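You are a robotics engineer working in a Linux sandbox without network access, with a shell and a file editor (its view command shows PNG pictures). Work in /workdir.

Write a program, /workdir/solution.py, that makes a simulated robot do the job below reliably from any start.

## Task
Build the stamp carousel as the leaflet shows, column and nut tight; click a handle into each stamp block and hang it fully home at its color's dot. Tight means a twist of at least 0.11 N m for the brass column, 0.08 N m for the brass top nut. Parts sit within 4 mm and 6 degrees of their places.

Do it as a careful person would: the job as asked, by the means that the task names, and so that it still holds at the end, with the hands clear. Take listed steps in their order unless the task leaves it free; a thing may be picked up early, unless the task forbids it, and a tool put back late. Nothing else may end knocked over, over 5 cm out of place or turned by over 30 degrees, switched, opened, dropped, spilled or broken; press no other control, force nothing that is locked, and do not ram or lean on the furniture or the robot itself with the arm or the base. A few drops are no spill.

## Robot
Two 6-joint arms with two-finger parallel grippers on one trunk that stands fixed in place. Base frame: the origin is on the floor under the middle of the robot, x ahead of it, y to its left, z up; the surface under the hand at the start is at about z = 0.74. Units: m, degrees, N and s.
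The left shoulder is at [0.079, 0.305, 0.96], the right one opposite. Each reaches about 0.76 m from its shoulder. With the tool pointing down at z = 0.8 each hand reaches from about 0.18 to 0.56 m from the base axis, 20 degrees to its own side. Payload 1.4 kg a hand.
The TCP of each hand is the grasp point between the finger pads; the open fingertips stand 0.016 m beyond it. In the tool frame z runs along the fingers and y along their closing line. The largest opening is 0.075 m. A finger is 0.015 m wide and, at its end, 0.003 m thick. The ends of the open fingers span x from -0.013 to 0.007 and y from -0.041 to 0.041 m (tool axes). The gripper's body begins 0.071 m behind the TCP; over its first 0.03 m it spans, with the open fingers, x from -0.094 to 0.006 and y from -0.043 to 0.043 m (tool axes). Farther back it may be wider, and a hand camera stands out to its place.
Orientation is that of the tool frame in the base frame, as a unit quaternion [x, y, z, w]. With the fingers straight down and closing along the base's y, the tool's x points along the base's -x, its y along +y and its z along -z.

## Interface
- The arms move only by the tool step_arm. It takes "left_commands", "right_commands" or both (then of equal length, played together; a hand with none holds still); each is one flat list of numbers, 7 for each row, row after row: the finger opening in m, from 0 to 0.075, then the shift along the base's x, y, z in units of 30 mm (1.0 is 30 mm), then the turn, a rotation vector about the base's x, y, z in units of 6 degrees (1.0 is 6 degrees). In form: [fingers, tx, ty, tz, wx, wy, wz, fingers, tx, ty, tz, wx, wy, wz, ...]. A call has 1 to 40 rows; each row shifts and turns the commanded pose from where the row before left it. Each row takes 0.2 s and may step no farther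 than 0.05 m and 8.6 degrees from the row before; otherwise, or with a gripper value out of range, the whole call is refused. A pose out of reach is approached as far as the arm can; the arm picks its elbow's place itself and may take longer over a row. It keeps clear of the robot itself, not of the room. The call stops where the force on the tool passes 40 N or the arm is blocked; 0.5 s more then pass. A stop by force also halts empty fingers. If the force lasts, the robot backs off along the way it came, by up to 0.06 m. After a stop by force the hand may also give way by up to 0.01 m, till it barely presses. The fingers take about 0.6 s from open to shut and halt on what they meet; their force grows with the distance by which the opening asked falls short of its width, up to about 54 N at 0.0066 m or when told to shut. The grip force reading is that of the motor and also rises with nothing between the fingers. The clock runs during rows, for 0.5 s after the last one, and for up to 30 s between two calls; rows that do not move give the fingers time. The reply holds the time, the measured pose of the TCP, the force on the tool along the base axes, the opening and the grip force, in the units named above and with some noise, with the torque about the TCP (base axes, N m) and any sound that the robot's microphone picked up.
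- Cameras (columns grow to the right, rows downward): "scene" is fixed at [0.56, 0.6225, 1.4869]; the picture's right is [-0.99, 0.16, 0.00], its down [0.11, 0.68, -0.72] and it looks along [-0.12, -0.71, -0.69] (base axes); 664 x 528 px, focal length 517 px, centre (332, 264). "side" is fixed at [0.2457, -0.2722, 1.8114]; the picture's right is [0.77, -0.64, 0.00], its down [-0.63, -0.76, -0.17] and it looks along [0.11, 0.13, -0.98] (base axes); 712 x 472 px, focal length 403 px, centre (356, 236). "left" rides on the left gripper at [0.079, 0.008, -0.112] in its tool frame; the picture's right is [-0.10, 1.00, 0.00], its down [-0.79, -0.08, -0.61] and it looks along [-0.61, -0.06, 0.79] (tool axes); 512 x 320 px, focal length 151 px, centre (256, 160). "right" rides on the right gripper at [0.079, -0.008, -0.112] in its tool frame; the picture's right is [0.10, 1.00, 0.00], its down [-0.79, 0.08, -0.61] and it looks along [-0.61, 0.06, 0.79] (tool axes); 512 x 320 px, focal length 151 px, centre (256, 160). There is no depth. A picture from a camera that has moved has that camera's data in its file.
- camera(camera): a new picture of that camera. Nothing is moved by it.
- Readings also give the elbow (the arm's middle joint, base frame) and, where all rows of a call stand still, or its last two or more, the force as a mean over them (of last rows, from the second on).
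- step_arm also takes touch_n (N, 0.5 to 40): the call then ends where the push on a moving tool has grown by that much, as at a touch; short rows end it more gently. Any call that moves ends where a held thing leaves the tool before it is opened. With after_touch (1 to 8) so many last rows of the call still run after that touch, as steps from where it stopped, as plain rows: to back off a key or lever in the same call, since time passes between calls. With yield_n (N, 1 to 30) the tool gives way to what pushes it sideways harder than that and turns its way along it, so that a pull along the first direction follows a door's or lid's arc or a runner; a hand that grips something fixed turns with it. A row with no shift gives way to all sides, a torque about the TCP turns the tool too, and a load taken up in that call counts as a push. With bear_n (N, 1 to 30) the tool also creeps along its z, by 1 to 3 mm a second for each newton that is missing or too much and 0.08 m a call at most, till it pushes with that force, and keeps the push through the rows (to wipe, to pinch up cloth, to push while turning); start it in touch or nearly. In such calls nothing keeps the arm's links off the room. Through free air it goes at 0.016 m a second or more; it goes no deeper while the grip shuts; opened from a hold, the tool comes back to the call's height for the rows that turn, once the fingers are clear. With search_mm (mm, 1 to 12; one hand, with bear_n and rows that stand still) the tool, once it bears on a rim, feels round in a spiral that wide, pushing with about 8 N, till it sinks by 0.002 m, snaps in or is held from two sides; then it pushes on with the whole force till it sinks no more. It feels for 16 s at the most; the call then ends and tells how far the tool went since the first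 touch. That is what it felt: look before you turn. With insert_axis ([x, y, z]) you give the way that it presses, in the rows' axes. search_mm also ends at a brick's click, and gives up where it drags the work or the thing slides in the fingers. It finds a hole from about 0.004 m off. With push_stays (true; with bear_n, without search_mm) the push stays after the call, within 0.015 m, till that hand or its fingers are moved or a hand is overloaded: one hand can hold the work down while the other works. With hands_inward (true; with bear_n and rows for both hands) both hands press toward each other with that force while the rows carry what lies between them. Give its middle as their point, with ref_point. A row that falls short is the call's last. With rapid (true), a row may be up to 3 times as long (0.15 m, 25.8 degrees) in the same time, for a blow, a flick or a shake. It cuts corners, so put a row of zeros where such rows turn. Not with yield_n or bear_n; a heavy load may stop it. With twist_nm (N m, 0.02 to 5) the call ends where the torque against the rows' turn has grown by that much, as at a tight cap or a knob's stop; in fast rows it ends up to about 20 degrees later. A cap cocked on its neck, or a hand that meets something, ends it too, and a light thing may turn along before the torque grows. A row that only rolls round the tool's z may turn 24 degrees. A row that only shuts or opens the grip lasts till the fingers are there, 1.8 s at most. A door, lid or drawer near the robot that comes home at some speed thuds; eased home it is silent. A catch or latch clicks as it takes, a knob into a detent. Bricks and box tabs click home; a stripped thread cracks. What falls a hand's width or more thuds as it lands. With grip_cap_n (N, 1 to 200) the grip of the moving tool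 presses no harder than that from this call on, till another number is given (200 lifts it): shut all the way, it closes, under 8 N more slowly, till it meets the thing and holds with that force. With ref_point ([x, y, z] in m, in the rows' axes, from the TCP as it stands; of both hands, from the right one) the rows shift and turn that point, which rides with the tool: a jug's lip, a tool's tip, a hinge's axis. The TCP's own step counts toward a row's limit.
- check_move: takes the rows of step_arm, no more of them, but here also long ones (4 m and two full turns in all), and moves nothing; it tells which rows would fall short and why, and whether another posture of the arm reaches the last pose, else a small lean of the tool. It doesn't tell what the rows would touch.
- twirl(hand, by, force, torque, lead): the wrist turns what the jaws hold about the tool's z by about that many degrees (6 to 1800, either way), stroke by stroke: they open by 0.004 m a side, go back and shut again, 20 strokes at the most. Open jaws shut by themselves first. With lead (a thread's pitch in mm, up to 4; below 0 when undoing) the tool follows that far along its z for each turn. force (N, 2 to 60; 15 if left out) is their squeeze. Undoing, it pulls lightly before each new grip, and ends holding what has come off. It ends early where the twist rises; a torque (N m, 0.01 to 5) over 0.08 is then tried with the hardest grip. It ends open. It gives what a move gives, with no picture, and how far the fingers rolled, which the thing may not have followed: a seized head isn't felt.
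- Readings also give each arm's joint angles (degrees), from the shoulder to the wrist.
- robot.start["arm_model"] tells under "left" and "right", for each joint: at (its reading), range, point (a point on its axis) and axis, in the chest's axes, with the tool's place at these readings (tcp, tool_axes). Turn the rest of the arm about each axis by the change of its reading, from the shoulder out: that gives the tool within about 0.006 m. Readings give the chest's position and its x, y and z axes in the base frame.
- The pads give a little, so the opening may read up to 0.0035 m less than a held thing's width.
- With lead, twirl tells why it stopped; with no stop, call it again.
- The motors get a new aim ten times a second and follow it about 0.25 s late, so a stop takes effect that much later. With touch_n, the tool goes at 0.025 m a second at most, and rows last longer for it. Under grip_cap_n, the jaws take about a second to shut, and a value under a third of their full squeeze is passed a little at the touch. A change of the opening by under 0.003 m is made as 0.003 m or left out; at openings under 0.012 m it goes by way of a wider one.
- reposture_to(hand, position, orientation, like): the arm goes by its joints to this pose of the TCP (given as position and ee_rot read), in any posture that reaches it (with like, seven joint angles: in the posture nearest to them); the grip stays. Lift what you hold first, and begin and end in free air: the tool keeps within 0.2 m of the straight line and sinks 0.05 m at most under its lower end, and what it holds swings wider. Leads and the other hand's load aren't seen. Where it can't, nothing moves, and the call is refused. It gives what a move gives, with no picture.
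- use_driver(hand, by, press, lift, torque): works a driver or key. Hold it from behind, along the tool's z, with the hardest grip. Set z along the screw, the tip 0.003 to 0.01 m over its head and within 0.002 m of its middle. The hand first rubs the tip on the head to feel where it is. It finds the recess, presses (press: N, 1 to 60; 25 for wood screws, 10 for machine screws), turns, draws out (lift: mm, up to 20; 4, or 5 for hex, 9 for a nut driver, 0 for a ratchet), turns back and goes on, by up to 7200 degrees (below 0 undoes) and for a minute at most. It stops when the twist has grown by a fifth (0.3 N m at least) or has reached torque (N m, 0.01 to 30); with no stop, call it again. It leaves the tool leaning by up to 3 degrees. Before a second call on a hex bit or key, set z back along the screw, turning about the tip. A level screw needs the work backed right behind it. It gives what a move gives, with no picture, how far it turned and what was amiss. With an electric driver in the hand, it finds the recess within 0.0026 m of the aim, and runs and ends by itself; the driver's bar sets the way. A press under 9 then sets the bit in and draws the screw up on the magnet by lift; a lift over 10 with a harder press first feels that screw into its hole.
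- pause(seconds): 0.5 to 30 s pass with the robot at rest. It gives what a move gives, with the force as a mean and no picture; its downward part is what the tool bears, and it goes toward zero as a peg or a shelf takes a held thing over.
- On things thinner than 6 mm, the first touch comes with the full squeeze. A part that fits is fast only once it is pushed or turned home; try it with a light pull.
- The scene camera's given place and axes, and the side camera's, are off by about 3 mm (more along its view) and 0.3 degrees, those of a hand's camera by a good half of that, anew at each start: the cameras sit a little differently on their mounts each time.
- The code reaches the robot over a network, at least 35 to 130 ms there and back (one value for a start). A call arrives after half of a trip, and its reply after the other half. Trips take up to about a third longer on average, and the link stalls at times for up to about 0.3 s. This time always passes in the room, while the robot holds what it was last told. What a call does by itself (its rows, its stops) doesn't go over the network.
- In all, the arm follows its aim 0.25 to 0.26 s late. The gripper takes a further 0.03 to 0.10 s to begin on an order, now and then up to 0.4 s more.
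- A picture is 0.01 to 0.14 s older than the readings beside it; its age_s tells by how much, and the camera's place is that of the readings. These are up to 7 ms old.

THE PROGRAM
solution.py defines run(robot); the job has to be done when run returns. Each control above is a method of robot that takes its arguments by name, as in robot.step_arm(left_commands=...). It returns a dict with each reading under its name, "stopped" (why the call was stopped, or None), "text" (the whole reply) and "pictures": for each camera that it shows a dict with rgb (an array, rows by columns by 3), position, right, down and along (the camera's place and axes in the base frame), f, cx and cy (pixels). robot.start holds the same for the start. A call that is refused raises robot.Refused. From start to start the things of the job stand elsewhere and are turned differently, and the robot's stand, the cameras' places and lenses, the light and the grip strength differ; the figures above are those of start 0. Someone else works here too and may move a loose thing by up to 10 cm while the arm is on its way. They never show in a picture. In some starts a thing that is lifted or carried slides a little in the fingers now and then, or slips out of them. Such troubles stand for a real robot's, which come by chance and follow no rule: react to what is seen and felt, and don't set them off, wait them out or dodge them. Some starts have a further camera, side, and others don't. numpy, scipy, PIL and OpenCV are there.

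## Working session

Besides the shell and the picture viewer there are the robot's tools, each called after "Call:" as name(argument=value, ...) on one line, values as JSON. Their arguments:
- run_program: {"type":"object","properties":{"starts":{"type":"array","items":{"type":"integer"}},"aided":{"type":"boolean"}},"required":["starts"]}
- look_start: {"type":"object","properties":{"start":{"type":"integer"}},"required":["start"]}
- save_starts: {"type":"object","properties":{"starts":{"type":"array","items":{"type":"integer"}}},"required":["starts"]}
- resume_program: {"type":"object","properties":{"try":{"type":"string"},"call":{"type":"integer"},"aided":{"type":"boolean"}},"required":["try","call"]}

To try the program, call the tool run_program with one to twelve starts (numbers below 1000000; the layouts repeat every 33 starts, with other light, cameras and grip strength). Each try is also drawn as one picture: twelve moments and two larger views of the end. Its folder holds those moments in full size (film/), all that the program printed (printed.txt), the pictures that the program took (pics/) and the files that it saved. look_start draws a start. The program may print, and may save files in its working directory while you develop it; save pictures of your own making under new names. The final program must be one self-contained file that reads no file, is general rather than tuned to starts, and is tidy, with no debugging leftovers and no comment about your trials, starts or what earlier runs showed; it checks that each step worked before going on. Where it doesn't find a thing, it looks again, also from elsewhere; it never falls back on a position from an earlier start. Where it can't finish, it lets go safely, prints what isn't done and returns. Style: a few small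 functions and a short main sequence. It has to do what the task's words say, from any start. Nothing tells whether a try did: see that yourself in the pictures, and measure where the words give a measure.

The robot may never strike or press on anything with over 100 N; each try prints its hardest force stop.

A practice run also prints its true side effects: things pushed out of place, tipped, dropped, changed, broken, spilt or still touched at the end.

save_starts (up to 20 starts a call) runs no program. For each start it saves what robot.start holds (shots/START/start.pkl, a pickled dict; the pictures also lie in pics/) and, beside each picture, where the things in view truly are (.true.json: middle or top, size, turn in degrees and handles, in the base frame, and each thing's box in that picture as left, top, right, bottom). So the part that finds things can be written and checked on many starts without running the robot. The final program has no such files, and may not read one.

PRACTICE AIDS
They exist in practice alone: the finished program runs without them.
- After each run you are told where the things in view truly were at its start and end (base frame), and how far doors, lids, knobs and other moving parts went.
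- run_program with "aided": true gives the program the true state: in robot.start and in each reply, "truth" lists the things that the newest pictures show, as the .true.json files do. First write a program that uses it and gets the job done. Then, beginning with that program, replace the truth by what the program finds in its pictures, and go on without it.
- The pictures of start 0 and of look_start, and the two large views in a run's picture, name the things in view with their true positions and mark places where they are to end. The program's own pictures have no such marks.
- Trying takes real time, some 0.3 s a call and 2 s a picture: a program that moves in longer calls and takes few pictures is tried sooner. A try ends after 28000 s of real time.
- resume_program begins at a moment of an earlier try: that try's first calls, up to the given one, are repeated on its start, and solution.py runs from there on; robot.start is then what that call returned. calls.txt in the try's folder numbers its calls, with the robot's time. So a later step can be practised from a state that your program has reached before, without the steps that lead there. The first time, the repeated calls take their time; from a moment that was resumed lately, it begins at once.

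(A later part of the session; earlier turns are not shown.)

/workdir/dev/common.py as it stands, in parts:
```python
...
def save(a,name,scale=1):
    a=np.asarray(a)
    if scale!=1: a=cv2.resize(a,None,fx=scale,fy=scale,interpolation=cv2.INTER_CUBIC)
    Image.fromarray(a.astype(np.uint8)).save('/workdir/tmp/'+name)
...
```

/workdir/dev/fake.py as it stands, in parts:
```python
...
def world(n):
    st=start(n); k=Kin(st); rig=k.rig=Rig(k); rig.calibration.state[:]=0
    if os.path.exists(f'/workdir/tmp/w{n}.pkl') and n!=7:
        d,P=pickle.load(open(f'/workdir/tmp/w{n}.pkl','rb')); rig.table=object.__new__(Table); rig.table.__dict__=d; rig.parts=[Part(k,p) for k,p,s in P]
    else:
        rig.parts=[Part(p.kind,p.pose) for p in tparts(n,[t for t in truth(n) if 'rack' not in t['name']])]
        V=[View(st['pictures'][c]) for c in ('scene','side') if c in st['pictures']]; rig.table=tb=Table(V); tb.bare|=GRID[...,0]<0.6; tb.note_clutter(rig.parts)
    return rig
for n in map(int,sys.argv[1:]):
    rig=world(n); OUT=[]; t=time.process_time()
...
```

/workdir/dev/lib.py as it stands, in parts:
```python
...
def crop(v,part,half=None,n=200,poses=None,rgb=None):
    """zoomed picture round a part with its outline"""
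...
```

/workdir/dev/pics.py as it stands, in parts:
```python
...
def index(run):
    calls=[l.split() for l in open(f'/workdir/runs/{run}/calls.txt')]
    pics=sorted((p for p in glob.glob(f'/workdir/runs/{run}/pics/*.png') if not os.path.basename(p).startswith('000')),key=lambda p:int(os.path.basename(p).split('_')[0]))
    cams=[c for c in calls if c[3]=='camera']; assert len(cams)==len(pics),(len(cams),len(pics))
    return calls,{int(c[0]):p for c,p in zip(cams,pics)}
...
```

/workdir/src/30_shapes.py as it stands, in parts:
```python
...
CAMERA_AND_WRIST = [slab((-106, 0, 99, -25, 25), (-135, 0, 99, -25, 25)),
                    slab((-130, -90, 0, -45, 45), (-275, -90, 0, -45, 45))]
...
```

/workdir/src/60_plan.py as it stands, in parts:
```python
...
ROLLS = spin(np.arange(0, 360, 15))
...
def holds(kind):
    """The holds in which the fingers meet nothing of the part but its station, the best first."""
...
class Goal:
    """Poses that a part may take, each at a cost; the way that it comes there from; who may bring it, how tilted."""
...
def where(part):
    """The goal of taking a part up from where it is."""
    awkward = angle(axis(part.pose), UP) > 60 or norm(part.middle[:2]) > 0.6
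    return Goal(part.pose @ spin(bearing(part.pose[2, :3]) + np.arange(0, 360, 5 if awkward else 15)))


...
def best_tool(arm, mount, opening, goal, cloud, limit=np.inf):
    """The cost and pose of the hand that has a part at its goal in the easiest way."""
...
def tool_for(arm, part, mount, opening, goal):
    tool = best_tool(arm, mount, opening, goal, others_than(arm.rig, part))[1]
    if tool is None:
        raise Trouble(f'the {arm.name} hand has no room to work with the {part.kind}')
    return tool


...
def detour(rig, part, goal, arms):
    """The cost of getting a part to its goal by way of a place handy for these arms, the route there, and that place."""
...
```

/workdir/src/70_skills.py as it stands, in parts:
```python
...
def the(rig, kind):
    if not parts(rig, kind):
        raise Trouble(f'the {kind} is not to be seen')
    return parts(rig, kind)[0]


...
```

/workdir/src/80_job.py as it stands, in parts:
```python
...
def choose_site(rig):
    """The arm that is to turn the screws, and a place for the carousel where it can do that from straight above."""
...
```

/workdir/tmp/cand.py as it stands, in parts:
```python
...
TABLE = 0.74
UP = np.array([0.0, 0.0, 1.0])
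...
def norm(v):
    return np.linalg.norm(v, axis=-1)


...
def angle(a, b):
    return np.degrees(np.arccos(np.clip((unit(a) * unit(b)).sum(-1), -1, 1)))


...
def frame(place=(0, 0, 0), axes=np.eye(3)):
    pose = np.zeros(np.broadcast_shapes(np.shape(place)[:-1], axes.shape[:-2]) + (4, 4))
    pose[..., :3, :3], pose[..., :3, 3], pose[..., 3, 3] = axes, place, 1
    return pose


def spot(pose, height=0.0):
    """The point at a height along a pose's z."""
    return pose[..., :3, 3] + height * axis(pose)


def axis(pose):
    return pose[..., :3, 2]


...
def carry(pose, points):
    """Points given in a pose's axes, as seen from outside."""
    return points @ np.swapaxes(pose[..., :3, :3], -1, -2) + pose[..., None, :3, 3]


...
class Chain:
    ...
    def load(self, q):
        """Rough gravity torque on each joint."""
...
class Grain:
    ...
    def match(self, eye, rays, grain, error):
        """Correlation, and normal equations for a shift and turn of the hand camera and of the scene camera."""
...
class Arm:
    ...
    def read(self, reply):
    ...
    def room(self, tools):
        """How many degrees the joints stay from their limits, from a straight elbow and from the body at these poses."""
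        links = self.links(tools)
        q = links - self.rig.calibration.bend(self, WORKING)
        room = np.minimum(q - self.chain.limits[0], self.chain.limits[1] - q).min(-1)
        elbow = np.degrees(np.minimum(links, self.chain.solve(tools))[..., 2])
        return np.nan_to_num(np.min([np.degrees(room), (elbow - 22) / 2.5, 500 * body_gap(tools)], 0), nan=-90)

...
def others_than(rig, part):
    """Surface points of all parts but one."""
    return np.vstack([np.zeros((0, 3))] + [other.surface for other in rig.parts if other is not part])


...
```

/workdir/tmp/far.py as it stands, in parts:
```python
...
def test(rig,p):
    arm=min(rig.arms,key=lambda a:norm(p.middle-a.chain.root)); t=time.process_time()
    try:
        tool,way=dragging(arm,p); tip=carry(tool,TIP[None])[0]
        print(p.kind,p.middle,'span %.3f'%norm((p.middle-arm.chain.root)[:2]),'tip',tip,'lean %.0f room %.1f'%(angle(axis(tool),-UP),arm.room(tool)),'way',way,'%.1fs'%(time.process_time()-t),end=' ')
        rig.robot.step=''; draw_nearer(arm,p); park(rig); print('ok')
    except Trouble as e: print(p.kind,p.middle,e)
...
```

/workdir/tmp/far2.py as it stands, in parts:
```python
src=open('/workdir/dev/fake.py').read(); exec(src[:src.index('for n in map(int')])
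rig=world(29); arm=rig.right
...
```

View /workdir/runs/041_start260/film.png

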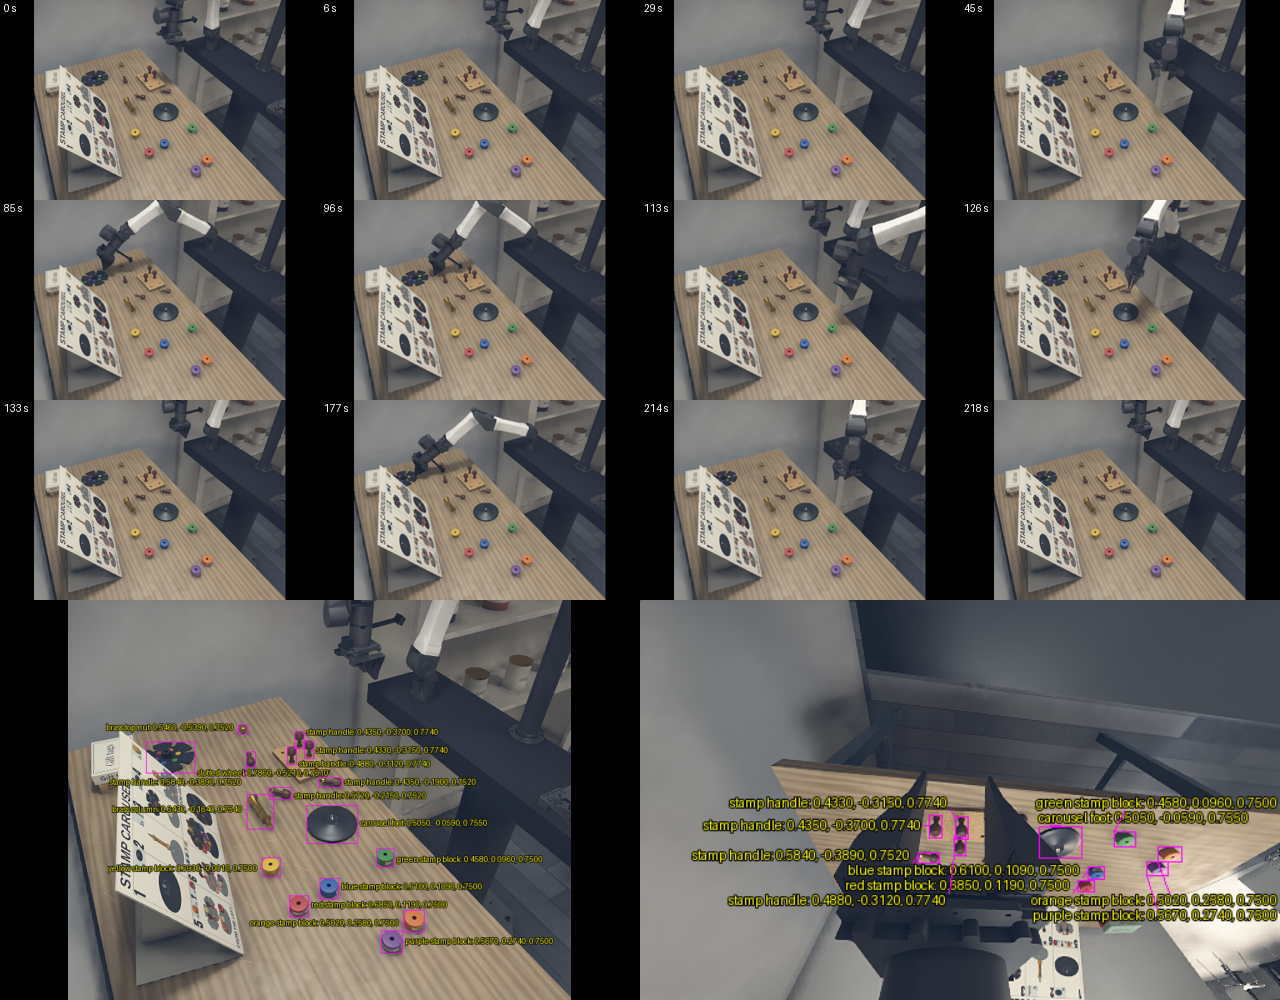

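```bash
cd /workdir && sed -n 1,36p src/60_plan.py; sed -n 64,134p src/60_plan.py; cat > tmp/far3.py <<'E'
src=open('/workdir/dev/fake.py').read(); exec(src[:src.index('for n in map(int')])
for h in holds('wheel'): print(h.tilt, np.round(spot(h.mount,h.height),4), '%.2f'%h.cost, h.opening)
for n in (29,32):
    rig=world(n); w=the(rig,'wheel'); rig.builder,rig.site=choose_site(rig)
    goal=Goal(frame(rig.site + UP * 0.137) @ ROLLS, UP * 0.025, tilt=35)
    for dy in (0,-0.009):
        w.pose=frame([0,dy,0])@w.pose
        tot,steps,nearer=detour(rig,w,goal,rig.arms)
        arm,h=steps[0]; tool=tool_for(arm,w,h.mount,h.opening,where(w))
        print(n,w.middle,tot,h.tilt,np.round(spot(h.mount,h.height),4),'lean %.0f room %.1f'%(angle(axis(tool),-UP),arm.room(tool)),'cam',carry(tool,CAMERA_AND_WRIST[0])[:,2].min()-TABLE)
        for h in holds('wheel'):
            c,t=best_tool(arm,h.mount,h.opening,where(w),others_than(rig,w))
            if np.isfinite(c) and c<40: print('    ',h.tilt,np.round(spot(h.mount,h.height),4),'%.1f + %.1f room %.1f'%(h.cost,c,arm.room(t)))
E
python tmp/far3.py
```

```text
# ---------------------------------------------------------------- choosing holds

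ROLLS = spin(np.arange(0, 360, 15))
BACK = frame(-UP * 0.05)        # from where a hand closes in along its fingers
LIFT = UP * 0.04
FROM_ABOVE, FAR_OUT = (0, 10, 20, 30, 40, 47, 53, 56, -15, -30), (50, 53, 56)
ACROSS = (90, 75, 60, 45, 40, 105, 120, 135, 142, -90, -75, -60, -45, -38, -105, -120)

# Where parts are held, in mm: from and to which height, how wide they are there, and the tilts of the hand.
KNOB, NECK, FERRULE = (41, 53, 24.6, FROM_ABOVE + ACROSS), (17, 26, 10, ACROSS), (8.5, 13, 16, ACROSS)
STATIONS = {
    'foot': [(22, 30, 7.2, FROM_ABOVE)],
    'column': [(94, 108, 8, FROM_ABOVE), (30, 44, 17.6, ACROSS), (60, 74, 17.2, ACROSS)],
    'wheel': [(8, 22, 26, FROM_ABOVE), (14, 22, 26, FAR_OUT)],
    'nut': [(7, 18, 26, FROM_ABOVE + ACROSS), (11, 18, 26, FAR_OUT)],
    'block': [(6, 20, 38, FROM_ABOVE + ACROSS), (14, 21, 38, FAR_OUT)],
    'handle': [KNOB, NECK, FERRULE],
    'stamp': [(53, 65, 24.6, FROM_ABOVE + ACROSS), (6, 20, 38, ACROSS)]}


class Hold:
    """A way to hold a part: its axis lies between the pads, tilted from the fingers' direction."""

    def __init__(self, station, tilt, place, margin):
        low, high, self.width = np.array(station[:3]) / 1000
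        self.tilt, self.height, self.opening = tilt, (low + high) / 2, min(self.width + 2 * margin, OPEN)
        self.force = 12 if high - low < 0.006 else 200      # a narrow rim topples under a hard squeeze
        self.mount = frame(place) @ pitch(180 + tilt) @ frame(-UP * self.height)
        x, _, z = carry(self.mount, UP * np.linspace(low, high, 9)[:, None]).T
        depth = np.min([0.0175 - z, 0.004 - x, 0.75 * (x + 0.012) + 0.66 * (0.0175 - z)], 0)
        self.cost = 6 * (1 - np.clip(depth / 0.006, 0, 1).mean()) + 40 * norm(place - PAD) + 0.008 / margin


@lru_cache(maxsize=None)
def strain(arm, tools, way):
    """The cost of working at these poses: leaning, near the end of a joint's range, or just as it went wrong before."""
    room = np.min([arm.room(poses) for poses in (tools, tools @ BACK, frame(way) @ tools)], 0)
    lean = angle(axis(tools), -UP)
    askew = angle(-tools[..., :3, 0] * [1, 1, 0], (spot(tools) - arm.chain.root) * [1, 1, 0])
    cramped = (np.maximum(15 - room, 0) / 8) ** 2 + 2.5 * np.maximum(4 - room, 0)
    again = sum((norm(spot(tools) - spot(pose)) < 0.07) & (norm(tools[..., :3, :3] - pose[:3, :3]).max(-1) < 0.5) for pose in arm.mishaps)
    return np.where(room > 0.5, cramped + (lean / 35) ** 2 + (askew / 120) ** 2 + 1.5 * again, np.inf)


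def crowding(gap):
    return np.inf if gap < -0.001 else (max(0.009 - gap, 0) / 0.004) ** 2 + 4000 * max(0.0015 - gap, 0)


def cheapest(bounds, extra, limit=np.inf):
    """The least of bounds[i] + extra(i, how much it may be) under a limit, and its i."""
    best = limit, None
    for i in np.argsort(bounds):
        if bounds[i] >= best[0] - 0.2:
            break
        cost = bounds[i] + extra(i, best[0] - bounds[i])
        if cost < best[0]:
            best = cost, i
    return best if best[1] is not None else (np.inf, None)


def work_clearance(arm, opening, tool, way, cloud):
    """How far the hand stays from things as it comes and goes.  It need not, but had better, be free to rise."""
    ends = np.array([tool @ BACK, frame(way) @ tool])
    poses = np.array([*frame(UP * 0.05) @ ends, *ends, tool, tool @ frame(spot(BACK) / 2), frame(way / 2) @ tool])
    gaps = clearance(arm.rig, hand(opening), poses, cloud[norm(cloud - spot(tool, -0.1)) < 0.27])
    return min(max(gaps[:2].min() - 0.006, 0.0013), gaps[2:].min())


def best_tool(arm, mount, opening, goal, cloud, limit=np.inf):
    """The cost and pose of the hand that has a part at its goal in the easiest way."""
    tools = goal.poses @ inverse(mount)
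    above = carry(tools, hand(opening).corners)[..., 2].min(-1) > TABLE
    bounds = np.full(len(tools), np.inf)
    if above.any():
        bounds[above] = strain(arm, tools[above], goal.way)
    cost, i = cheapest(bounds + goal.costs, lambda i, _: crowding(work_clearance(arm, opening, tools[i], goal.way, cloud)), limit)
    return cost, None if i is None else tools[i]


def tool_for(arm, part, mount, opening, goal):
    tool = best_tool(arm, mount, opening, goal, others_than(arm.rig, part))[1]
    if tool is None:
        raise Trouble(f'the {arm.name} hand has no room to work with the {part.kind}')
    return tool


def best_hold(arm, part, goals, choice, limit):
    """The cost and hold with which an arm best has a part at all these goals."""
    choice = [hold for hold in choice if all(abs(hold.tilt) <= goal.tilt for goal in goals)]
    if not choice or any(arm not in (goal.arms or arm.rig.arms) for goal in goals):
        return np.inf, None
    cloud = others_than(arm.rig, part)
    tools = goals[0].poses @ inverse(np.array([hold.mount for hold in choice]))[:, None]
    least = strain(arm, tools, goals[0].way).min(1) + sum(np.min(goal.costs) for goal in goals)

    def extra(i, spare):
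        total = -least[i]
        for goal in goals:
            if total < spare:
                total += best_tool(arm, choice[i].mount, choice[i].opening, goal, cloud, spare - total)[0]
        return total
    cost, i = cheapest([hold.cost for hold in choice] + least, extra, limit)
    return cost, None if i is None else choice[i]


56 [-0.004  0.     0.011] 1.32 0.046
53 [-0.004  0.     0.011] 1.37 0.046
50 [-0.004  0.     0.011] 1.41 0.046
50 [-0.001  0.     0.008] 2.35 0.046
53 [-0.001  0.     0.008] 2.39 0.046
50 [-0.001  0.     0.011] 2.40 0.046
56 [-0.001  0.     0.008] 2.42 0.046
53 [-0.001  0.     0.011] 2.44 0.046
56 [-0.004  0.     0.008] 2.44 0.046
56 [-0.001  0.     0.011] 2.47 0.046
53 [-0.004  0.     0.008] 2.57 0.046
0 [-0.004  0.     0.011] 2.59 0.046
-30 [-0.008  0.     0.011] 2.59 0.046
-15 [-0.008  0.     0.011] 2.63 0.046
0 [-0.008  0.     0.011] 2.67 0.046
50 [-0.004  0.     0.008] 2.70 0.046
10 [-0.004  0.     0.011] 2.85 0.046
10 [-0.001  0.     0.011] 2.87 0.046
20 [-0.001  0.     0.011] 3.08 0.046
56 [-0.001  0.     0.005] 3.09 0.046
0 [-0.001  0.     0.011] 3.19 0.046
30 [-0.001  0.     0.011] 3.30 0.046
56 [-0.001  0.     0.011] 3.33 0.046
0 [-0.004  0.     0.008] 3.38 0.046
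-15 [-0.004  0.     0.011] 3.39 0.046
53 [-0.001  0.     0.011] 3.42 0.046
40 [-0.001  0.     0.011] 3.46 0.046
53 [-0.001  0.     0.005] 3.47 0.046
47 [-0.001  0.     0.011] 3.53 0.046
56 [-0.004  0.     0.014] 3.54 0.046
53 [-0.004  0.     0.014] 3.54 0.046
0 [-0.008  0.     0.008] 3.54 0.046
50 [-0.004  0.     0.014] 3.55 0.046
56 [-0.001  0.     0.014] 3.57 0.046
53 [-0.001  0.     0.014] 3.57 0.046
50 [-0.001  0.     0.014] 3.58 0.046
10 [-0.008  0.     0.011] 3.65 0.046
56 [-0.001  0.     0.014] 3.73 0.046
53 [-0.001  0.     0.014] 3.75 0.046
50 [-0.001  0.     0.005] 3.78 0.046
47 [-0.001  0.     0.014] 3.79 0.046
40 [-0.001  0.     0.014] 3.81 0.046
30 [-0.004  0.     0.014] 3.82 0.046
30 [-0.001  0.     0.014] 3.85 0.046
20 [-0.004  0.     0.014] 3.85 0.046
20 [-0.004  0.     0.011] 3.86 0.046
-15 [-0.004  0.     0.014] 3.86 0.046
10 [-0.004  0.     0.014] 3.87 0.046
-30 [-0.008  0.     0.014] 3.87 0.046
0 [-0.004  0.     0.014] 3.87 0.046
20 [-0.001  0.     0.014] 3.88 0.046
20 [-0.008  0.     0.014] 3.90 0.046
-15 [-0.008  0.     0.014] 3.91 0.046
10 [-0.008  0.     0.014] 3.92 0.046
0 [-0.008  0.     0.014] 3.92 0.046
10 [-0.001  0.     0.014] 3.95 0.046
-30 [-0.004  0.     0.014] 4.06 0.046
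40 [-0.004  0.     0.014] 4.09 0.046
-15 [-0.008  0.     0.008] 4.22 0.046
-30 [-0.008  0.     0.008] 4.25 0.046
56 [-0.004  0.     0.005] 4.25 0.046
0 [-0.001  0.     0.014] 4.26 0.046
0 [-0.001  0.     0.008] 4.28 0.046
50 [-0.008  0.     0.011] 4.37 0.046
53 [-0.008  0.     0.011] 4.45 0.046
56 [-0.008  0.     0.011] 4.49 0.046
53 [-0.004  0.     0.005] 4.50 0.046
30 [-0.004  0.     0.011] 4.51 0.046
47 [-0.004  0.     0.014] 4.51 0.046
56 [-0.004  0.     0.011] 4.61 0.046
10 [-0.004  0.     0.008] 4.61 0.046
53 [-0.004  0.     0.011] 4.68 0.046
53 [-0.004  0.     0.014] 4.72 0.046
50 [-0.004  0.     0.005] 4.73 0.046
50 [-0.008  0.     0.014] 4.74 0.046
-30 [-0.004  0.     0.011] 4.74 0.046
-15 [-0.001  0.     0.014] 4.75 0.046
56 [-0.004  0.     0.014] 4.79 0.046
10 [-0.001  0.     0.008] 4.79 0.046
47 [-0.004  0.     0.011] 4.81 0.046
40 [-0.004  0.     0.011] 4.81 0.046
56 [-0.001  0.     0.008] 4.97 0.046
53 [-0.008  0.     0.014] 5.00 0.046
-15 [-0.004  0.     0.008] 5.09 0.046
0 [-0.004  0.     0.017] 5.10 0.046
10 [-0.004  0.     0.017] 5.12 0.046
0 [-0.008  0.     0.017] 5.14 0.046
10 [-0.001  0.     0.017] 5.14 0.046
-15 [-0.004  0.     0.017] 5.14 0.046
10 [-0.008  0.     0.017] 5.16 0.046
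20 [-0.004  0.     0.017] 5.17 0.046
-15 [-0.008  0.     0.017] 5.18 0.046
53 [-0.001  0.     0.008] 5.18 0.046
20 [-0.001  0.     0.017] 5.19 0.046
56 [-0.008  0.     0.014] 5.22 0.046
20 [-0.008  0.     0.017] 5.24 0.046
30 [-0.004  0.     0.017] 5.26 0.046
30 [-0.001  0.     0.017] 5.28 0.046
-15 [-0.001  0.     0.011] 5.28 0.046
-30 [-0.008  0.     0.017] 5.29 0.046
20 [-0.001  0.     0.008] 5.31 0.046
20 [-0.008  0.     0.011] 5.32 0.046
0 [-0.001  0.     0.017] 5.32 0.046
40 [-0.004  0.     0.017] 5.39 0.046
30 [-0.008  0.     0.014] 5.40 0.046
40 [-0.001  0.     0.017] 5.41 0.046
-30 [-0.004  0.     0.017] 5.43 0.046
20 [-0.004  0.     0.008] 5.46 0.046
10 [-0.008  0.     0.008] 5.46 0.046
47 [-0.001  0.     0.008] 5.51 0.046
30 [-0.008  0.     0.017] 5.51 0.046
47 [-0.004  0.     0.017] 5.56 0.046
47 [-0.001  0.     0.017] 5.58 0.046
30 [-0.001  0.     0.008] 5.68 0.046
-15 [-0.001  0.     0.017] 5.69 0.046
53 [-0.004  0.     0.017] 5.71 0.046
40 [-0.001  0.     0.008] 5.73 0.046
53 [-0.001  0.     0.017] 5.73 0.046
56 [-0.004  0.     0.017] 5.79 0.046
56 [-0.001  0.     0.017] 5.81 0.046
30 [-0.004  0.     0.008] 5.92 0.046
56 [-0.004  0.     0.008] 6.02 0.046
-30 [-0.001  0.     0.017] 6.11 0.046
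53 [-0.004  0.     0.008] 6.12 0.046
-30 [-0.004  0.     0.008] 6.16 0.046
50 [-0.004  0.     0.017] 6.17 0.046
50 [-0.001  0.     0.017] 6.19 0.046
-30 [-0.001  0.     0.014] 6.19 0.046Traceback (most recent call last):
  File "/workdir/tmp/far3.py", line 9, in <module>
    arm,h=steps[0]; tool=tool_for(arm,w,h.mount,h.opening,where(w))
          ~~~~~^^^
IndexError: list index out of range
```

```bash
cd /workdir && python - <<'E'
from PIL import Image
fs=['runs/041_start260/pics/068_right.png','runs/041_start260/pics/070_right.png','runs/041_start227/pics/031_right.png','runs/041_start227/pics/033_right.png']
im=Image.new('RGB',(1536,960))
for i,f in enumerate(fs):
    im.paste(Image.open(f).convert('RGB').crop((128,40,384,200)).resize((768,480),Image.LANCZOS),(768*(i%2),480*(i//2)))
im.save('tmp/n1.png')
E
```

```text
(no output)
```

View /workdir/tmp/n1.png

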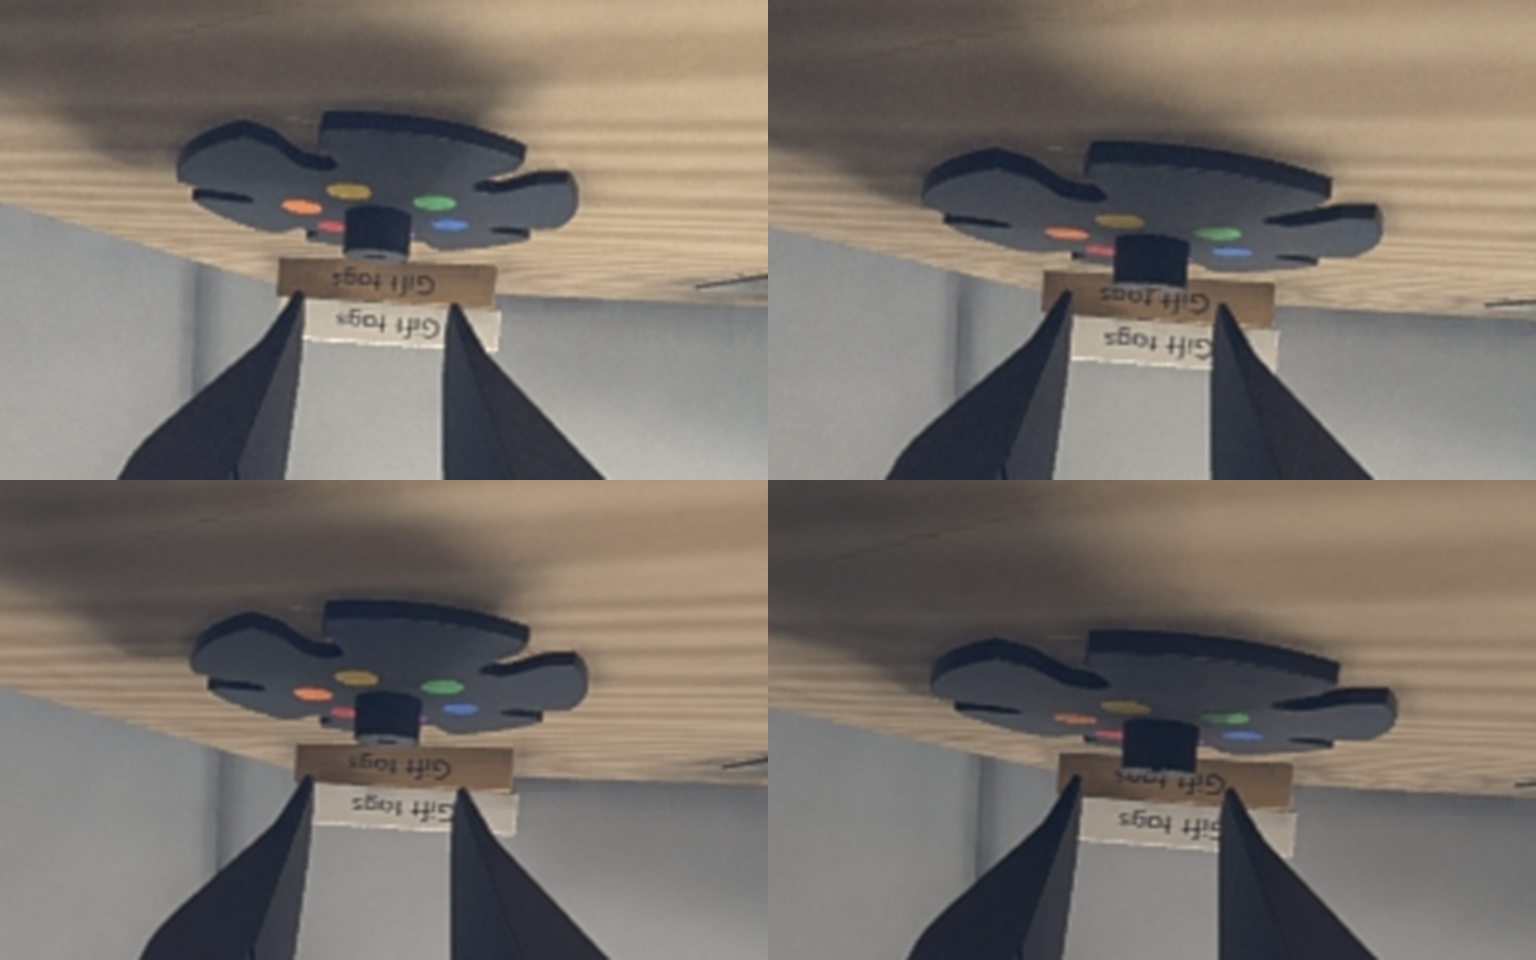

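```bash
cd /workdir; python - <<'E'
import glob,re,json,numpy as np,os
for d in sorted(glob.glob('runs/*_start*')):
    r,s=re.match(r'runs/(\d+)_start(\d+)',d).groups()
    if int(s)%33 in (29,32) and int(r)>=30:
        t=open(d+'/printed.txt').read() if os.path.exists(d+'/printed.txt') else ''
        print(d,int(s)%33,len(open(d+'/calls.txt').readlines()),[l[:60] for l in t.splitlines() if 'rouble' in l.lower() or 'Not done' in l][:3])
        for f in sorted(glob.glob(d+'/pics/*_right.json')):
            j=json.load(open(f))
            if 'position' in j and j['position'][2]<0.80 and j['position'][0]>0.5 and j['position'][1]<-0.38:
                R=np.array([j['right'],j['down'],j['along']]).T; C=np.array([[0.10,1,0],[-0.79,0.08,-0.61],[-0.61,0.06,0.79]]).T
                T=R@np.linalg.inv(C); z=T[:,2]/np.linalg.norm(T[:,2])
                print('    ',os.path.basename(f),j['position'],'lean %.1f'%np.degrees(np.arccos(-z[2])), 'tcp',np.round(j['position']-T@[0.079,-0.008,-0.112],4))
E
cat > tmp/far3.py <<'E'
src=open('/workdir/dev/fake.py').read(); exec(src[:src.index('for n in map(int')])
rig=world(29); w=the(rig,'wheel'); rig.builder,rig.site=choose_site(rig); arm=rig.right
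for xy in ([.729,-.484],[.729,-.494],[.7295,-.502]):
    w.pose=frame([*xy,TABLE]); print(xy)
    rows=[]
    for h in holds('wheel'):
        c,t=best_tool(arm,h.mount,h.opening,where(w),others_than(rig,w))
        if np.isfinite(c) and c<40: rows.append((h.cost+c,'    %d %s h %.3f %.1f + %.1f room %.1f cam %.1f'%(h.tilt,np.round(spot(h.mount,h.height),4),h.height,h.cost,c,arm.room(t),1000*(carry(t,CAMERA_AND_WRIST[0])[:,2].min()-TABLE))))
    for r in sorted(rows)[:8]: print(r[1])
E
python tmp/far3.py
```

```text
runs/033_start32 32 1172 ['Trouble: (practice: recovery from a failed seat)', 'Trouble: the handle does not go in', 'Trouble: the left arm stopped: stopped in row 1 (right hand)']
     190_right.json [0.5676, -0.4631, 0.7851] lean 54.6 tcp [ 0.7037 -0.4816  0.7845]
     195_right.json [0.5787, -0.4596, 0.7949] lean 52.2 tcp [ 0.7146 -0.4784  0.7886]
runs/034_start29 29 329 ['Trouble: the right hand missed its hold', 'Trouble: no hand can take the wheel where it belongs', 'Trouble: no hand can take the wheel where it belongs']
runs/035_start164 32 1330 ['Trouble: the red block is not where it should be', 'Trouble: the handle does not go in', 'Trouble: the left arm stopped: stopped in row 35 (left hand)']
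     203_right.json [0.5472, -0.4456, 0.7988] lean 53.8 tcp [ 0.6817 -0.4731  0.7964]
     207_right.json [0.5659, -0.4542, 0.7833] lean 54.0 tcp [ 0.7005 -0.4813  0.7813]
     218_right.json [0.5714, -0.4503, 0.7954] lean 48.9 tcp [ 0.7049 -0.4793  0.7813]
runs/035_start29 29 419 ['Trouble: the right hand missed its hold', 'Trouble: the left arm stopped: stopped in row 6 (left hand):', 'Trouble: the right hand missed its hold']
     311_right.json [0.5488, -0.4633, 0.7897] lean 50.8 tcp [ 0.6843 -0.4833  0.7799]
     314_right.json [0.5694, -0.4728, 0.7731] lean 51.5 tcp [ 0.7054 -0.4903  0.7651]
runs/039_start227 29 456 ['Trouble: the right hand missed its hold', 'Trouble: no hand can take the wheel where it belongs', 'Trouble: no hand can take the wheel where it belongs']
     269_right.json [0.5518, -0.4523, 0.7884] lean 51.3 tcp [ 0.686  -0.4802  0.7797]
     272_right.json [0.5677, -0.4618, 0.7726] lean 51.7 tcp [ 0.7025 -0.4867  0.7649]
runs/039_start230 32 287 ['Trouble: the right arm stopped: stopped in row 1 (right hand', 'Trouble: no hand can take the column where it belongs', 'Trouble: no hand can take the column where it belongs']
runs/040_start227 29 57 ['  TROUBLE the right arm stopped: stopped in row 5 (right han', '  TROUBLE the right hand missed its hold']
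     065_right.json [0.5467, -0.4562, 0.7882] lean 51.3 tcp [ 0.6818 -0.4795  0.7796]
     067_right.json [0.5689, -0.4648, 0.7727] lean 52.5 tcp [ 0.7042 -0.4874  0.7668]
runs/040_start230 32 57 ['  TROUBLE the right arm stopped: stopped in row 5 (right han']
     067_right.json [0.5716, -0.4415, 0.783] lean 54.8 tcp [ 0.7039 -0.4784  0.7828]
runs/041_start227 29 80 ['  TROUBLE the right hand missed its hold', '  TROUBLE the wheel is not where it should be', '  TROUBLE the wheel is not where it should be']
     031_right.json [0.5494, -0.4523, 0.7922] lean 51.2 tcp [ 0.6833 -0.4814  0.7834]
     033_right.json [0.5725, -0.4596, 0.7723] lean 52.7 tcp [ 0.7069 -0.4874  0.7669]
runs/041_start230 32 82 []
     069_right.json [0.5603, -0.4484, 0.783] lean 54.2 tcp [ 0.6942 -0.4789  0.7814]
runs/041_start260 29 80 ['  TROUBLE the right hand missed its hold', '  TROUBLE the wheel is out of reach']
     068_right.json [0.545, -0.4595, 0.7909] lean 51.9 tcp [ 0.6804 -0.4812  0.7836]
     070_right.json [0.5652, -0.4667, 0.7742] lean 52.4 tcp [ 0.7008 -0.4879  0.7683]
runs/041_start263 32 80 ['  TROUBLE the right arm stopped: stopped in row 14 (right ha']
     067_right.json [0.5445, -0.4484, 0.799] lean 53.9 tcp [ 0.6792 -0.4753  0.7968]
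     069_right.json [0.5686, -0.4542, 0.7825] lean 54.9 tcp [ 0.7035 -0.48    0.7826]
     075_right.json [0.5829, -0.4514, 0.7971] lean 53.2 tcp [ 0.7174 -0.479   0.7932]
[0.729, -0.484]
    53 [-0.004  0.     0.011] h 0.018 1.4 + 2.9 room 8.8 cam 6.2
    50 [-0.004  0.     0.011] h 0.018 1.4 + 3.8 room 4.9 cam 14.3
    53 [-0.001  0.     0.011] h 0.018 2.4 + 3.0 room 8.2 cam 8.5
    53 [-0.001  0.     0.008] h 0.018 2.4 + 3.2 room 7.3 cam 6.7
    53 [-0.004  0.     0.008] h 0.018 2.6 + 3.1 room 7.9 cam 4.3
    53 [-0.004  0.     0.014] h 0.018 3.5 + 2.8 room 9.6 cam 8.0
    53 [-0.001  0.     0.014] h 0.018 3.6 + 2.9 room 9.0 cam 10.4
    53 [-0.001  0.     0.011] h 0.015 3.4 + 3.0 room 8.1 cam 5.5
[0.729, -0.494]
    53 [-0.004  0.     0.011] h 0.018 1.4 + 3.1 room 7.7 cam 6.2
    53 [-0.001  0.     0.011] h 0.018 2.4 + 3.3 room 7.1 cam 8.5
    53 [-0.004  0.     0.008] h 0.018 2.6 + 3.4 room 6.8 cam 4.3
    53 [-0.001  0.     0.008] h 0.018 2.4 + 3.6 room 6.0 cam 6.7
    53 [-0.004  0.     0.014] h 0.018 3.5 + 3.0 room 8.6 cam 8.0
    53 [-0.001  0.     0.014] h 0.018 3.6 + 3.1 room 8.0 cam 10.4
    53 [-0.001  0.     0.011] h 0.015 3.4 + 3.3 room 7.0 cam 5.5
    53 [-0.001  0.     0.014] h 0.015 3.8 + 3.1 room 7.9 cam 7.4
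[0.7295, -0.502]
    53 [-0.004  0.     0.011] h 0.018 1.4 + 3.3 room 7.0 cam 6.2
    53 [-0.001  0.     0.011] h 0.018 2.4 + 3.5 room 6.3 cam 8.5
    53 [-0.004  0.     0.008] h 0.018 2.6 + 3.6 room 6.0 cam 4.3
    53 [-0.001  0.     0.008] h 0.018 2.4 + 3.8 room 5.2 cam 6.7
    53 [-0.004  0.     0.014] h 0.018 3.5 + 3.1 room 7.9 cam 8.0
    53 [-0.001  0.     0.014] h 0.018 3.6 + 3.3 room 7.3 cam 10.4
    53 [-0.001  0.     0.011] h 0.015 3.4 + 3.5 room 6.2 cam 5.5
    53 [-0.001  0.     0.014] h 0.015 3.8 + 3.3 room 7.3 cam 7.4
```

```bash
cd /workdir && sed -n 60,116p src/70_skills.py; grep -n "^def fit" -A32 src/*.py | cut -d- -f2- | head -70; grep -n "def settle" -A24 src/20_arm.py; cat > tmp/far4.py <<'E'
src=open('/workdir/dev/fake.py').read(); exec(src[:src.index('for n in map(int')])
rig=world(29); w=the(rig,'wheel'); rig.builder,rig.site=choose_site(rig); arm=rig.right
for xy in ([.729,-.484],[.729,-.494],[.7295,-.504]):
    w.pose=frame([*xy,TABLE]); print(xy)
    rows=[]
    for h in holds('wheel'):
        if h.tilt>50: continue
        c,t=best_tool(arm,h.mount,h.opening,where(w),others_than(rig,w))
        if np.isfinite(c) and c<40: rows.append((h.cost+c,'    %d %s h %.3f %.1f + %.1f room %.1f cam %.1f'%(h.tilt,np.round(spot(h.mount,h.height),4),h.height,h.cost,c,arm.room(t),1000*(carry(t,CAMERA_AND_WRIST[0])[:,2].min()-TABLE))))
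    for r in sorted(rows)[:6]: print(r[1])
E
python tmp/far4.py
python - <<'E'
from PIL import Image
fs=['runs/041_start263/pics/067_right.png','runs/041_start263/pics/069_right.png','runs/041_start263/pics/075_right.png','runs/041_start227/pics/033_right.png']
im=Image.new('RGB',(1536,960))
for i,f in enumerate(fs):
    im.paste(Image.open(f).convert('RGB').crop((128,40,384,200)).resize((768,480),Image.LANCZOS),(768*(i%2),480*(i//2)))
im.save('tmp/n1.png')
E
```

```text
            search(rig, kind, views, least)
    if first:
        rig.table.note_clutter(rig.parts)


def the(rig, kind):
    if not parts(rig, kind):
        raise Trouble(f'the {kind} is not to be seen')
    return parts(rig, kind)[0]


def freedom_of(part):
    """The likely errors of a part's pose, as shifts and turns about its middle."""
    if not part.holder:
        return np.diag([0.003, 0.003, 0.0002, 0, 0, 0.15]) if part.built else resting(part.shape)
    tool, play = part.holder.pose(), [[0.04], [0.05], [0.04]] if part.kind == 'handle' else [[0.008], [0.035], [0.008]]
    shifts, turns = tool[:3, :3].T * [[0.002], [0.001], [0.0012]], tool[:3, :3].T * play
    return np.block([[shifts, 0 * shifts], [np.cross(turns, part.middle - carry(tool, PAD[None])), turns]])


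def credible(part, pose, masked):
    """Whether a new pose of a held part is near the old one, or else fits the pictures clearly better."""
    shape, before = part.shape, part.pose
    if max(norm(spot(pose, end) - spot(before, end)) for end in (0, shape.height)) < 0.003:
        return True
    sharper = outline_match(shape, pose, masked) - outline_match(shape, before, masked) if part.kind == 'handle' else 0.0
    return part.score + 0.4 * sharper > agreement(shape, before[None], masked)[0] + 0.05


def measured(rig, part, views, least=0.25):
    """Fits a part's pose to new pictures; tells whether they bear it out.  All that is built moves with what carries it."""
    before, others, shape = part.pose, [other for other in rig.parts if other is not part], part.shape
    for view in views if shape.material == 'yellow' or shape.material == 'brass' and part.holder else []:
        view.shares[shape.material] = cv2.add(view.shares[shape.material], view.shares[SHADED[shape.material]])
    masked, turned = sights(views, sample(part), others), before @ ROLLS
    start = turned[agreement(shape, turned, masked).argmax()] if shape.dots and part.built else before
    pose, part.score = fit(shape, start, masked, freedom_of(part))
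    if norm(spot(pose) - spot(start)) > 0.002:
        pose, part.score = fit(shape, pose, masked, freedom_of(part))
    if part.holder and not credible(part, pose, masked):
        return False
    if part.score > least:
        part.pose = pose
        for other in others if part.sure else []:
            if other.built:
                other.pose = pose @ inverse(before) @ other.pose
    return part.score > least


def measure(rig, part, views, least=0.13):
    """Corrects a part's pose by close pictures.  What a hand holds is known by feel to be there."""
    large = part.shape.radius > 0.05 and not part.built
    if not measured(rig, part, views, 0.3 if large else 0.13) and not part.holder and (large or part.score < least):
        raise Trouble(f'the {part.kind} is not where it should be')


# ---------------------------------------------------------------- taking parts up and putting them down
src/40_vision.py:89:def fit(shape, pose, masked, freedom):
90-    """Fits a pose to the pictures.  The rows of freedom are its likely shifts and turns about its middle."""
91-    moved = lambda x: nudged(pose, x @ freedom, shape.middle)
92-    x = climb(lambda x: 150 * agreement(shape, moved(x), masked), len(freedom), 3, 150)
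93-    for scale in (0.5, 0.25):
94-        found = [edge_strengths(shape, moved(x), view, mask) for view, mask, _ in masked]
95-        if sum(len(strength) for strength, _ in found) < 12:
96-            return pose, 0.0
97-        strength, moves = map(np.concatenate, zip(*found))
98-        likely = np.log(0.06 + strength)
99-
100-        def score(step):
101-            across = np.clip(16 + 2 * step * scale @ freedom @ moves.T, 0, 32)
102-            cells = np.dstack([across, np.broadcast_to(np.arange(len(moves)), across.shape)])
103-            return 0.5 * lookup(likely, cells).sum(1) + (norm(step) ** 2 - norm(x + step * scale) ** 2) / 2
104-        x = x + scale * climb(score, len(freedom), 6)
105-    return moved(x), agreement(shape, moved(x)[None], masked)[0]
106-
107-
108-def resting(shape, shift=0.003):
109-    """The freedom of a part that lies or stands on something."""
110-    tilt = 0.07 if shape is SHAPES['handle'] else 0.005
111-    return np.diag([shift, shift, 0.0005, tilt, tilt, 0.08])
112-
113-
114-def material_map(views, grid, material):
115-    """The share of a material at points, over the views that show them."""
116-    have, seen = 0.0, 0.1
117-    for view in views:
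118-        pixels = view.project(grid)
119-        weights = lookup(view.clear, pixels) * np.clip(view.f / norm(grid - view.eye) / 800, 0, 1)
120-        have, seen = have + weights * view.share(material, pixels), seen + weights
121-    return np.float32(have / seen)
-
src/80_job.py:44:def fit_column(rig):
45-    if norm((the(rig, 'foot').middle - rig.site)[:2]) > 0.02:
46-        stand_foot(rig)
47-    screw_on(rig, 'column', the(rig, 'foot'), top=0.03, sink=0.005, home=0.02, grip=0.083, turns=4)
48-
49-
50-def wheel_is_down(rig, views):
51-    wheel, home = the(rig, 'wheel'), spot(the(rig, 'column').pose, 0.085)
52-    wheel.pose = frame(home) @ spin(bearing(wheel.pose[:3, 0]))
53-    return measured(rig, wheel, views, 0.3) and norm(spot(wheel.pose) - home) < 0.006
54-
55-
src/80_job.py:56:def fit_wheel(rig):
57-    """Threads the wheel on the spindle's tip, from where it slides down once it is let go."""
58-    wheel, column = the(rig, 'wheel'), the(rig, 'column')
59-    if not wheel.built:
60-        arm = fetch(rig, wheel, on_top(column, 0.117, tilt=35))
61-        seat(arm, column, 0.117, 0.008)
62-        wheel.built = True
63-        withdraw(arm)
64-        wheel.sure = wheel_is_down(rig, [arm.look()])
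65-    wheel.sure = wheel.built = wheel.sure or wheel_is_down(rig, look_everywhere(rig))
66-    if not wheel.sure:
67-        wheel.pose = frame(spot(column.pose, 0.108), wheel.pose[:3, :3])
68-        raise Trouble('the wheel does not slide down')
69-
70-
71-def thread_sign(pose, view):
72-    """How much darker than all round it the picture is where a nut in this pose has the hole of its thread."""
73-    places, bright = carry(pose, OFFSETS / 1.2), blur(view.tones[..., 2], 0.5)
74-    rim = lookup(bright, view.project(places[:, None] + 0.0058 * circle(12) @ pose[:3, :3].T))
75-    return (rim.min(1) - lookup(bright, view.project(places))).max()
76-
77-
78-def free_quarter(arm, part):
79-    """The yaw from which an upright hand is freest to give a part a quarter turn, or None if there is no room."""
131:    def settle(self, goal, within, tip, along):
132-        """Nudges a point of the hand until it is that near its goal across a direction, and within 2 mm along it.
133-        Returns False where something is in the way."""
134-        asked, target = np.zeros(3), carry(goal, tip[None])[0]
135-        start = carry(self.pose(), tip[None])[0]
136-        for count in range(10):
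137-            at = carry(self.pose(), tip[None])[0]
138-            if norm(asked - (at - start)) > 0.025 or norm(self.force + self.push) > 15:
139-                self.line(frame(at - start - asked) @ self.pose())
140-                return norm(target - at) < 0.007
141-            _, _, points, axes = self.chain.frames(self.q)
142-            moves, miss, across = np.cross(axes, at - points), target - at, np.eye(3) - np.outer(along, along)
143-            if norm(miss) > 0.006 or norm(difference(goal, self.pose())[3:]) > np.radians(2.5 + count / 4):
144-                asked += miss
145-                self.line(goal, 0.005)
146-                continue
147-            if abs(miss @ along) > 0.002 * (1 + count / 8):
148-                steps = [np.linalg.pinv(moves.T * np.isin(range(6), (big, 3, 4)), 0.1) @ miss for big in (1, 2)]
149-                step = min(steps, key=lambda step: norm(step @ moves - miss) + 0.05 * norm(step))
150-            elif norm(across @ miss) > within * (1 + count / 8):
151-                step = np.linalg.pinv(across @ moves.T * np.isin(range(6), (3, 4)), 0.3) @ miss     # the wrist sticks least
152-            else:
153-                break
154-            asked += step @ moves
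155-            self.follow([self.q + step / 2, self.q + step])
[0.729, -0.484]
    50 [-0.004  0.     0.011] h 0.018 1.4 + 3.8 room 4.9 cam 14.3
    50 [-0.004  0.     0.014] h 0.018 3.5 + 3.4 room 6.0 cam 16.2
    50 [-0.001  0.     0.014] h 0.018 3.6 + 3.8 room 5.1 cam 18.5
    50 [-0.008  0.     0.011] h 0.018 4.4 + 3.4 room 6.1 cam 11.2
    50 [-0.008  0.     0.014] h 0.018 4.7 + 3.1 room 7.0 cam 13.2
    50 [-0.001  0.     0.011] h 0.018 2.4 + 5.9 room 3.9 cam 16.6
[0.729, -0.494]
    50 [-0.004  0.     0.014] h 0.018 3.5 + 3.9 room 4.6 cam 16.2
    50 [-0.008  0.     0.011] h 0.018 4.4 + 3.8 room 4.7 cam 11.2
    50 [-0.008  0.     0.014] h 0.018 4.7 + 3.5 room 5.8 cam 13.2
    50 [-0.004  0.     0.011] h 0.018 1.4 + 6.9 room 3.8 cam 14.3
    50 [-0.001  0.     0.014] h 0.018 3.6 + 6.1 room 4.1 cam 18.5
    50 [-0.004  0.     0.017] h 0.018 6.2 + 3.6 room 5.7 cam 18.2
[0.7295, -0.504]
    50 [-0.008  0.     0.014] h 0.018 4.7 + 3.9 room 4.6 cam 13.2
    50 [-0.004  0.     0.017] h 0.018 6.2 + 4.2 room 4.5 cam 18.2
    50 [-0.008  0.     0.011] h 0.018 4.4 + 7.0 room 3.3 cam 11.2
    50 [-0.004  0.     0.014] h 0.018 3.5 + 8.1 room 3.2 cam 16.2
    50 [-0.001  0.     0.017] h 0.018 6.2 + 8.0 room 3.4 cam 20.5
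    50 [-0.004  0.     0.011] h 0.018 1.4 + 13.4 room 1.5 cam 14.3
```

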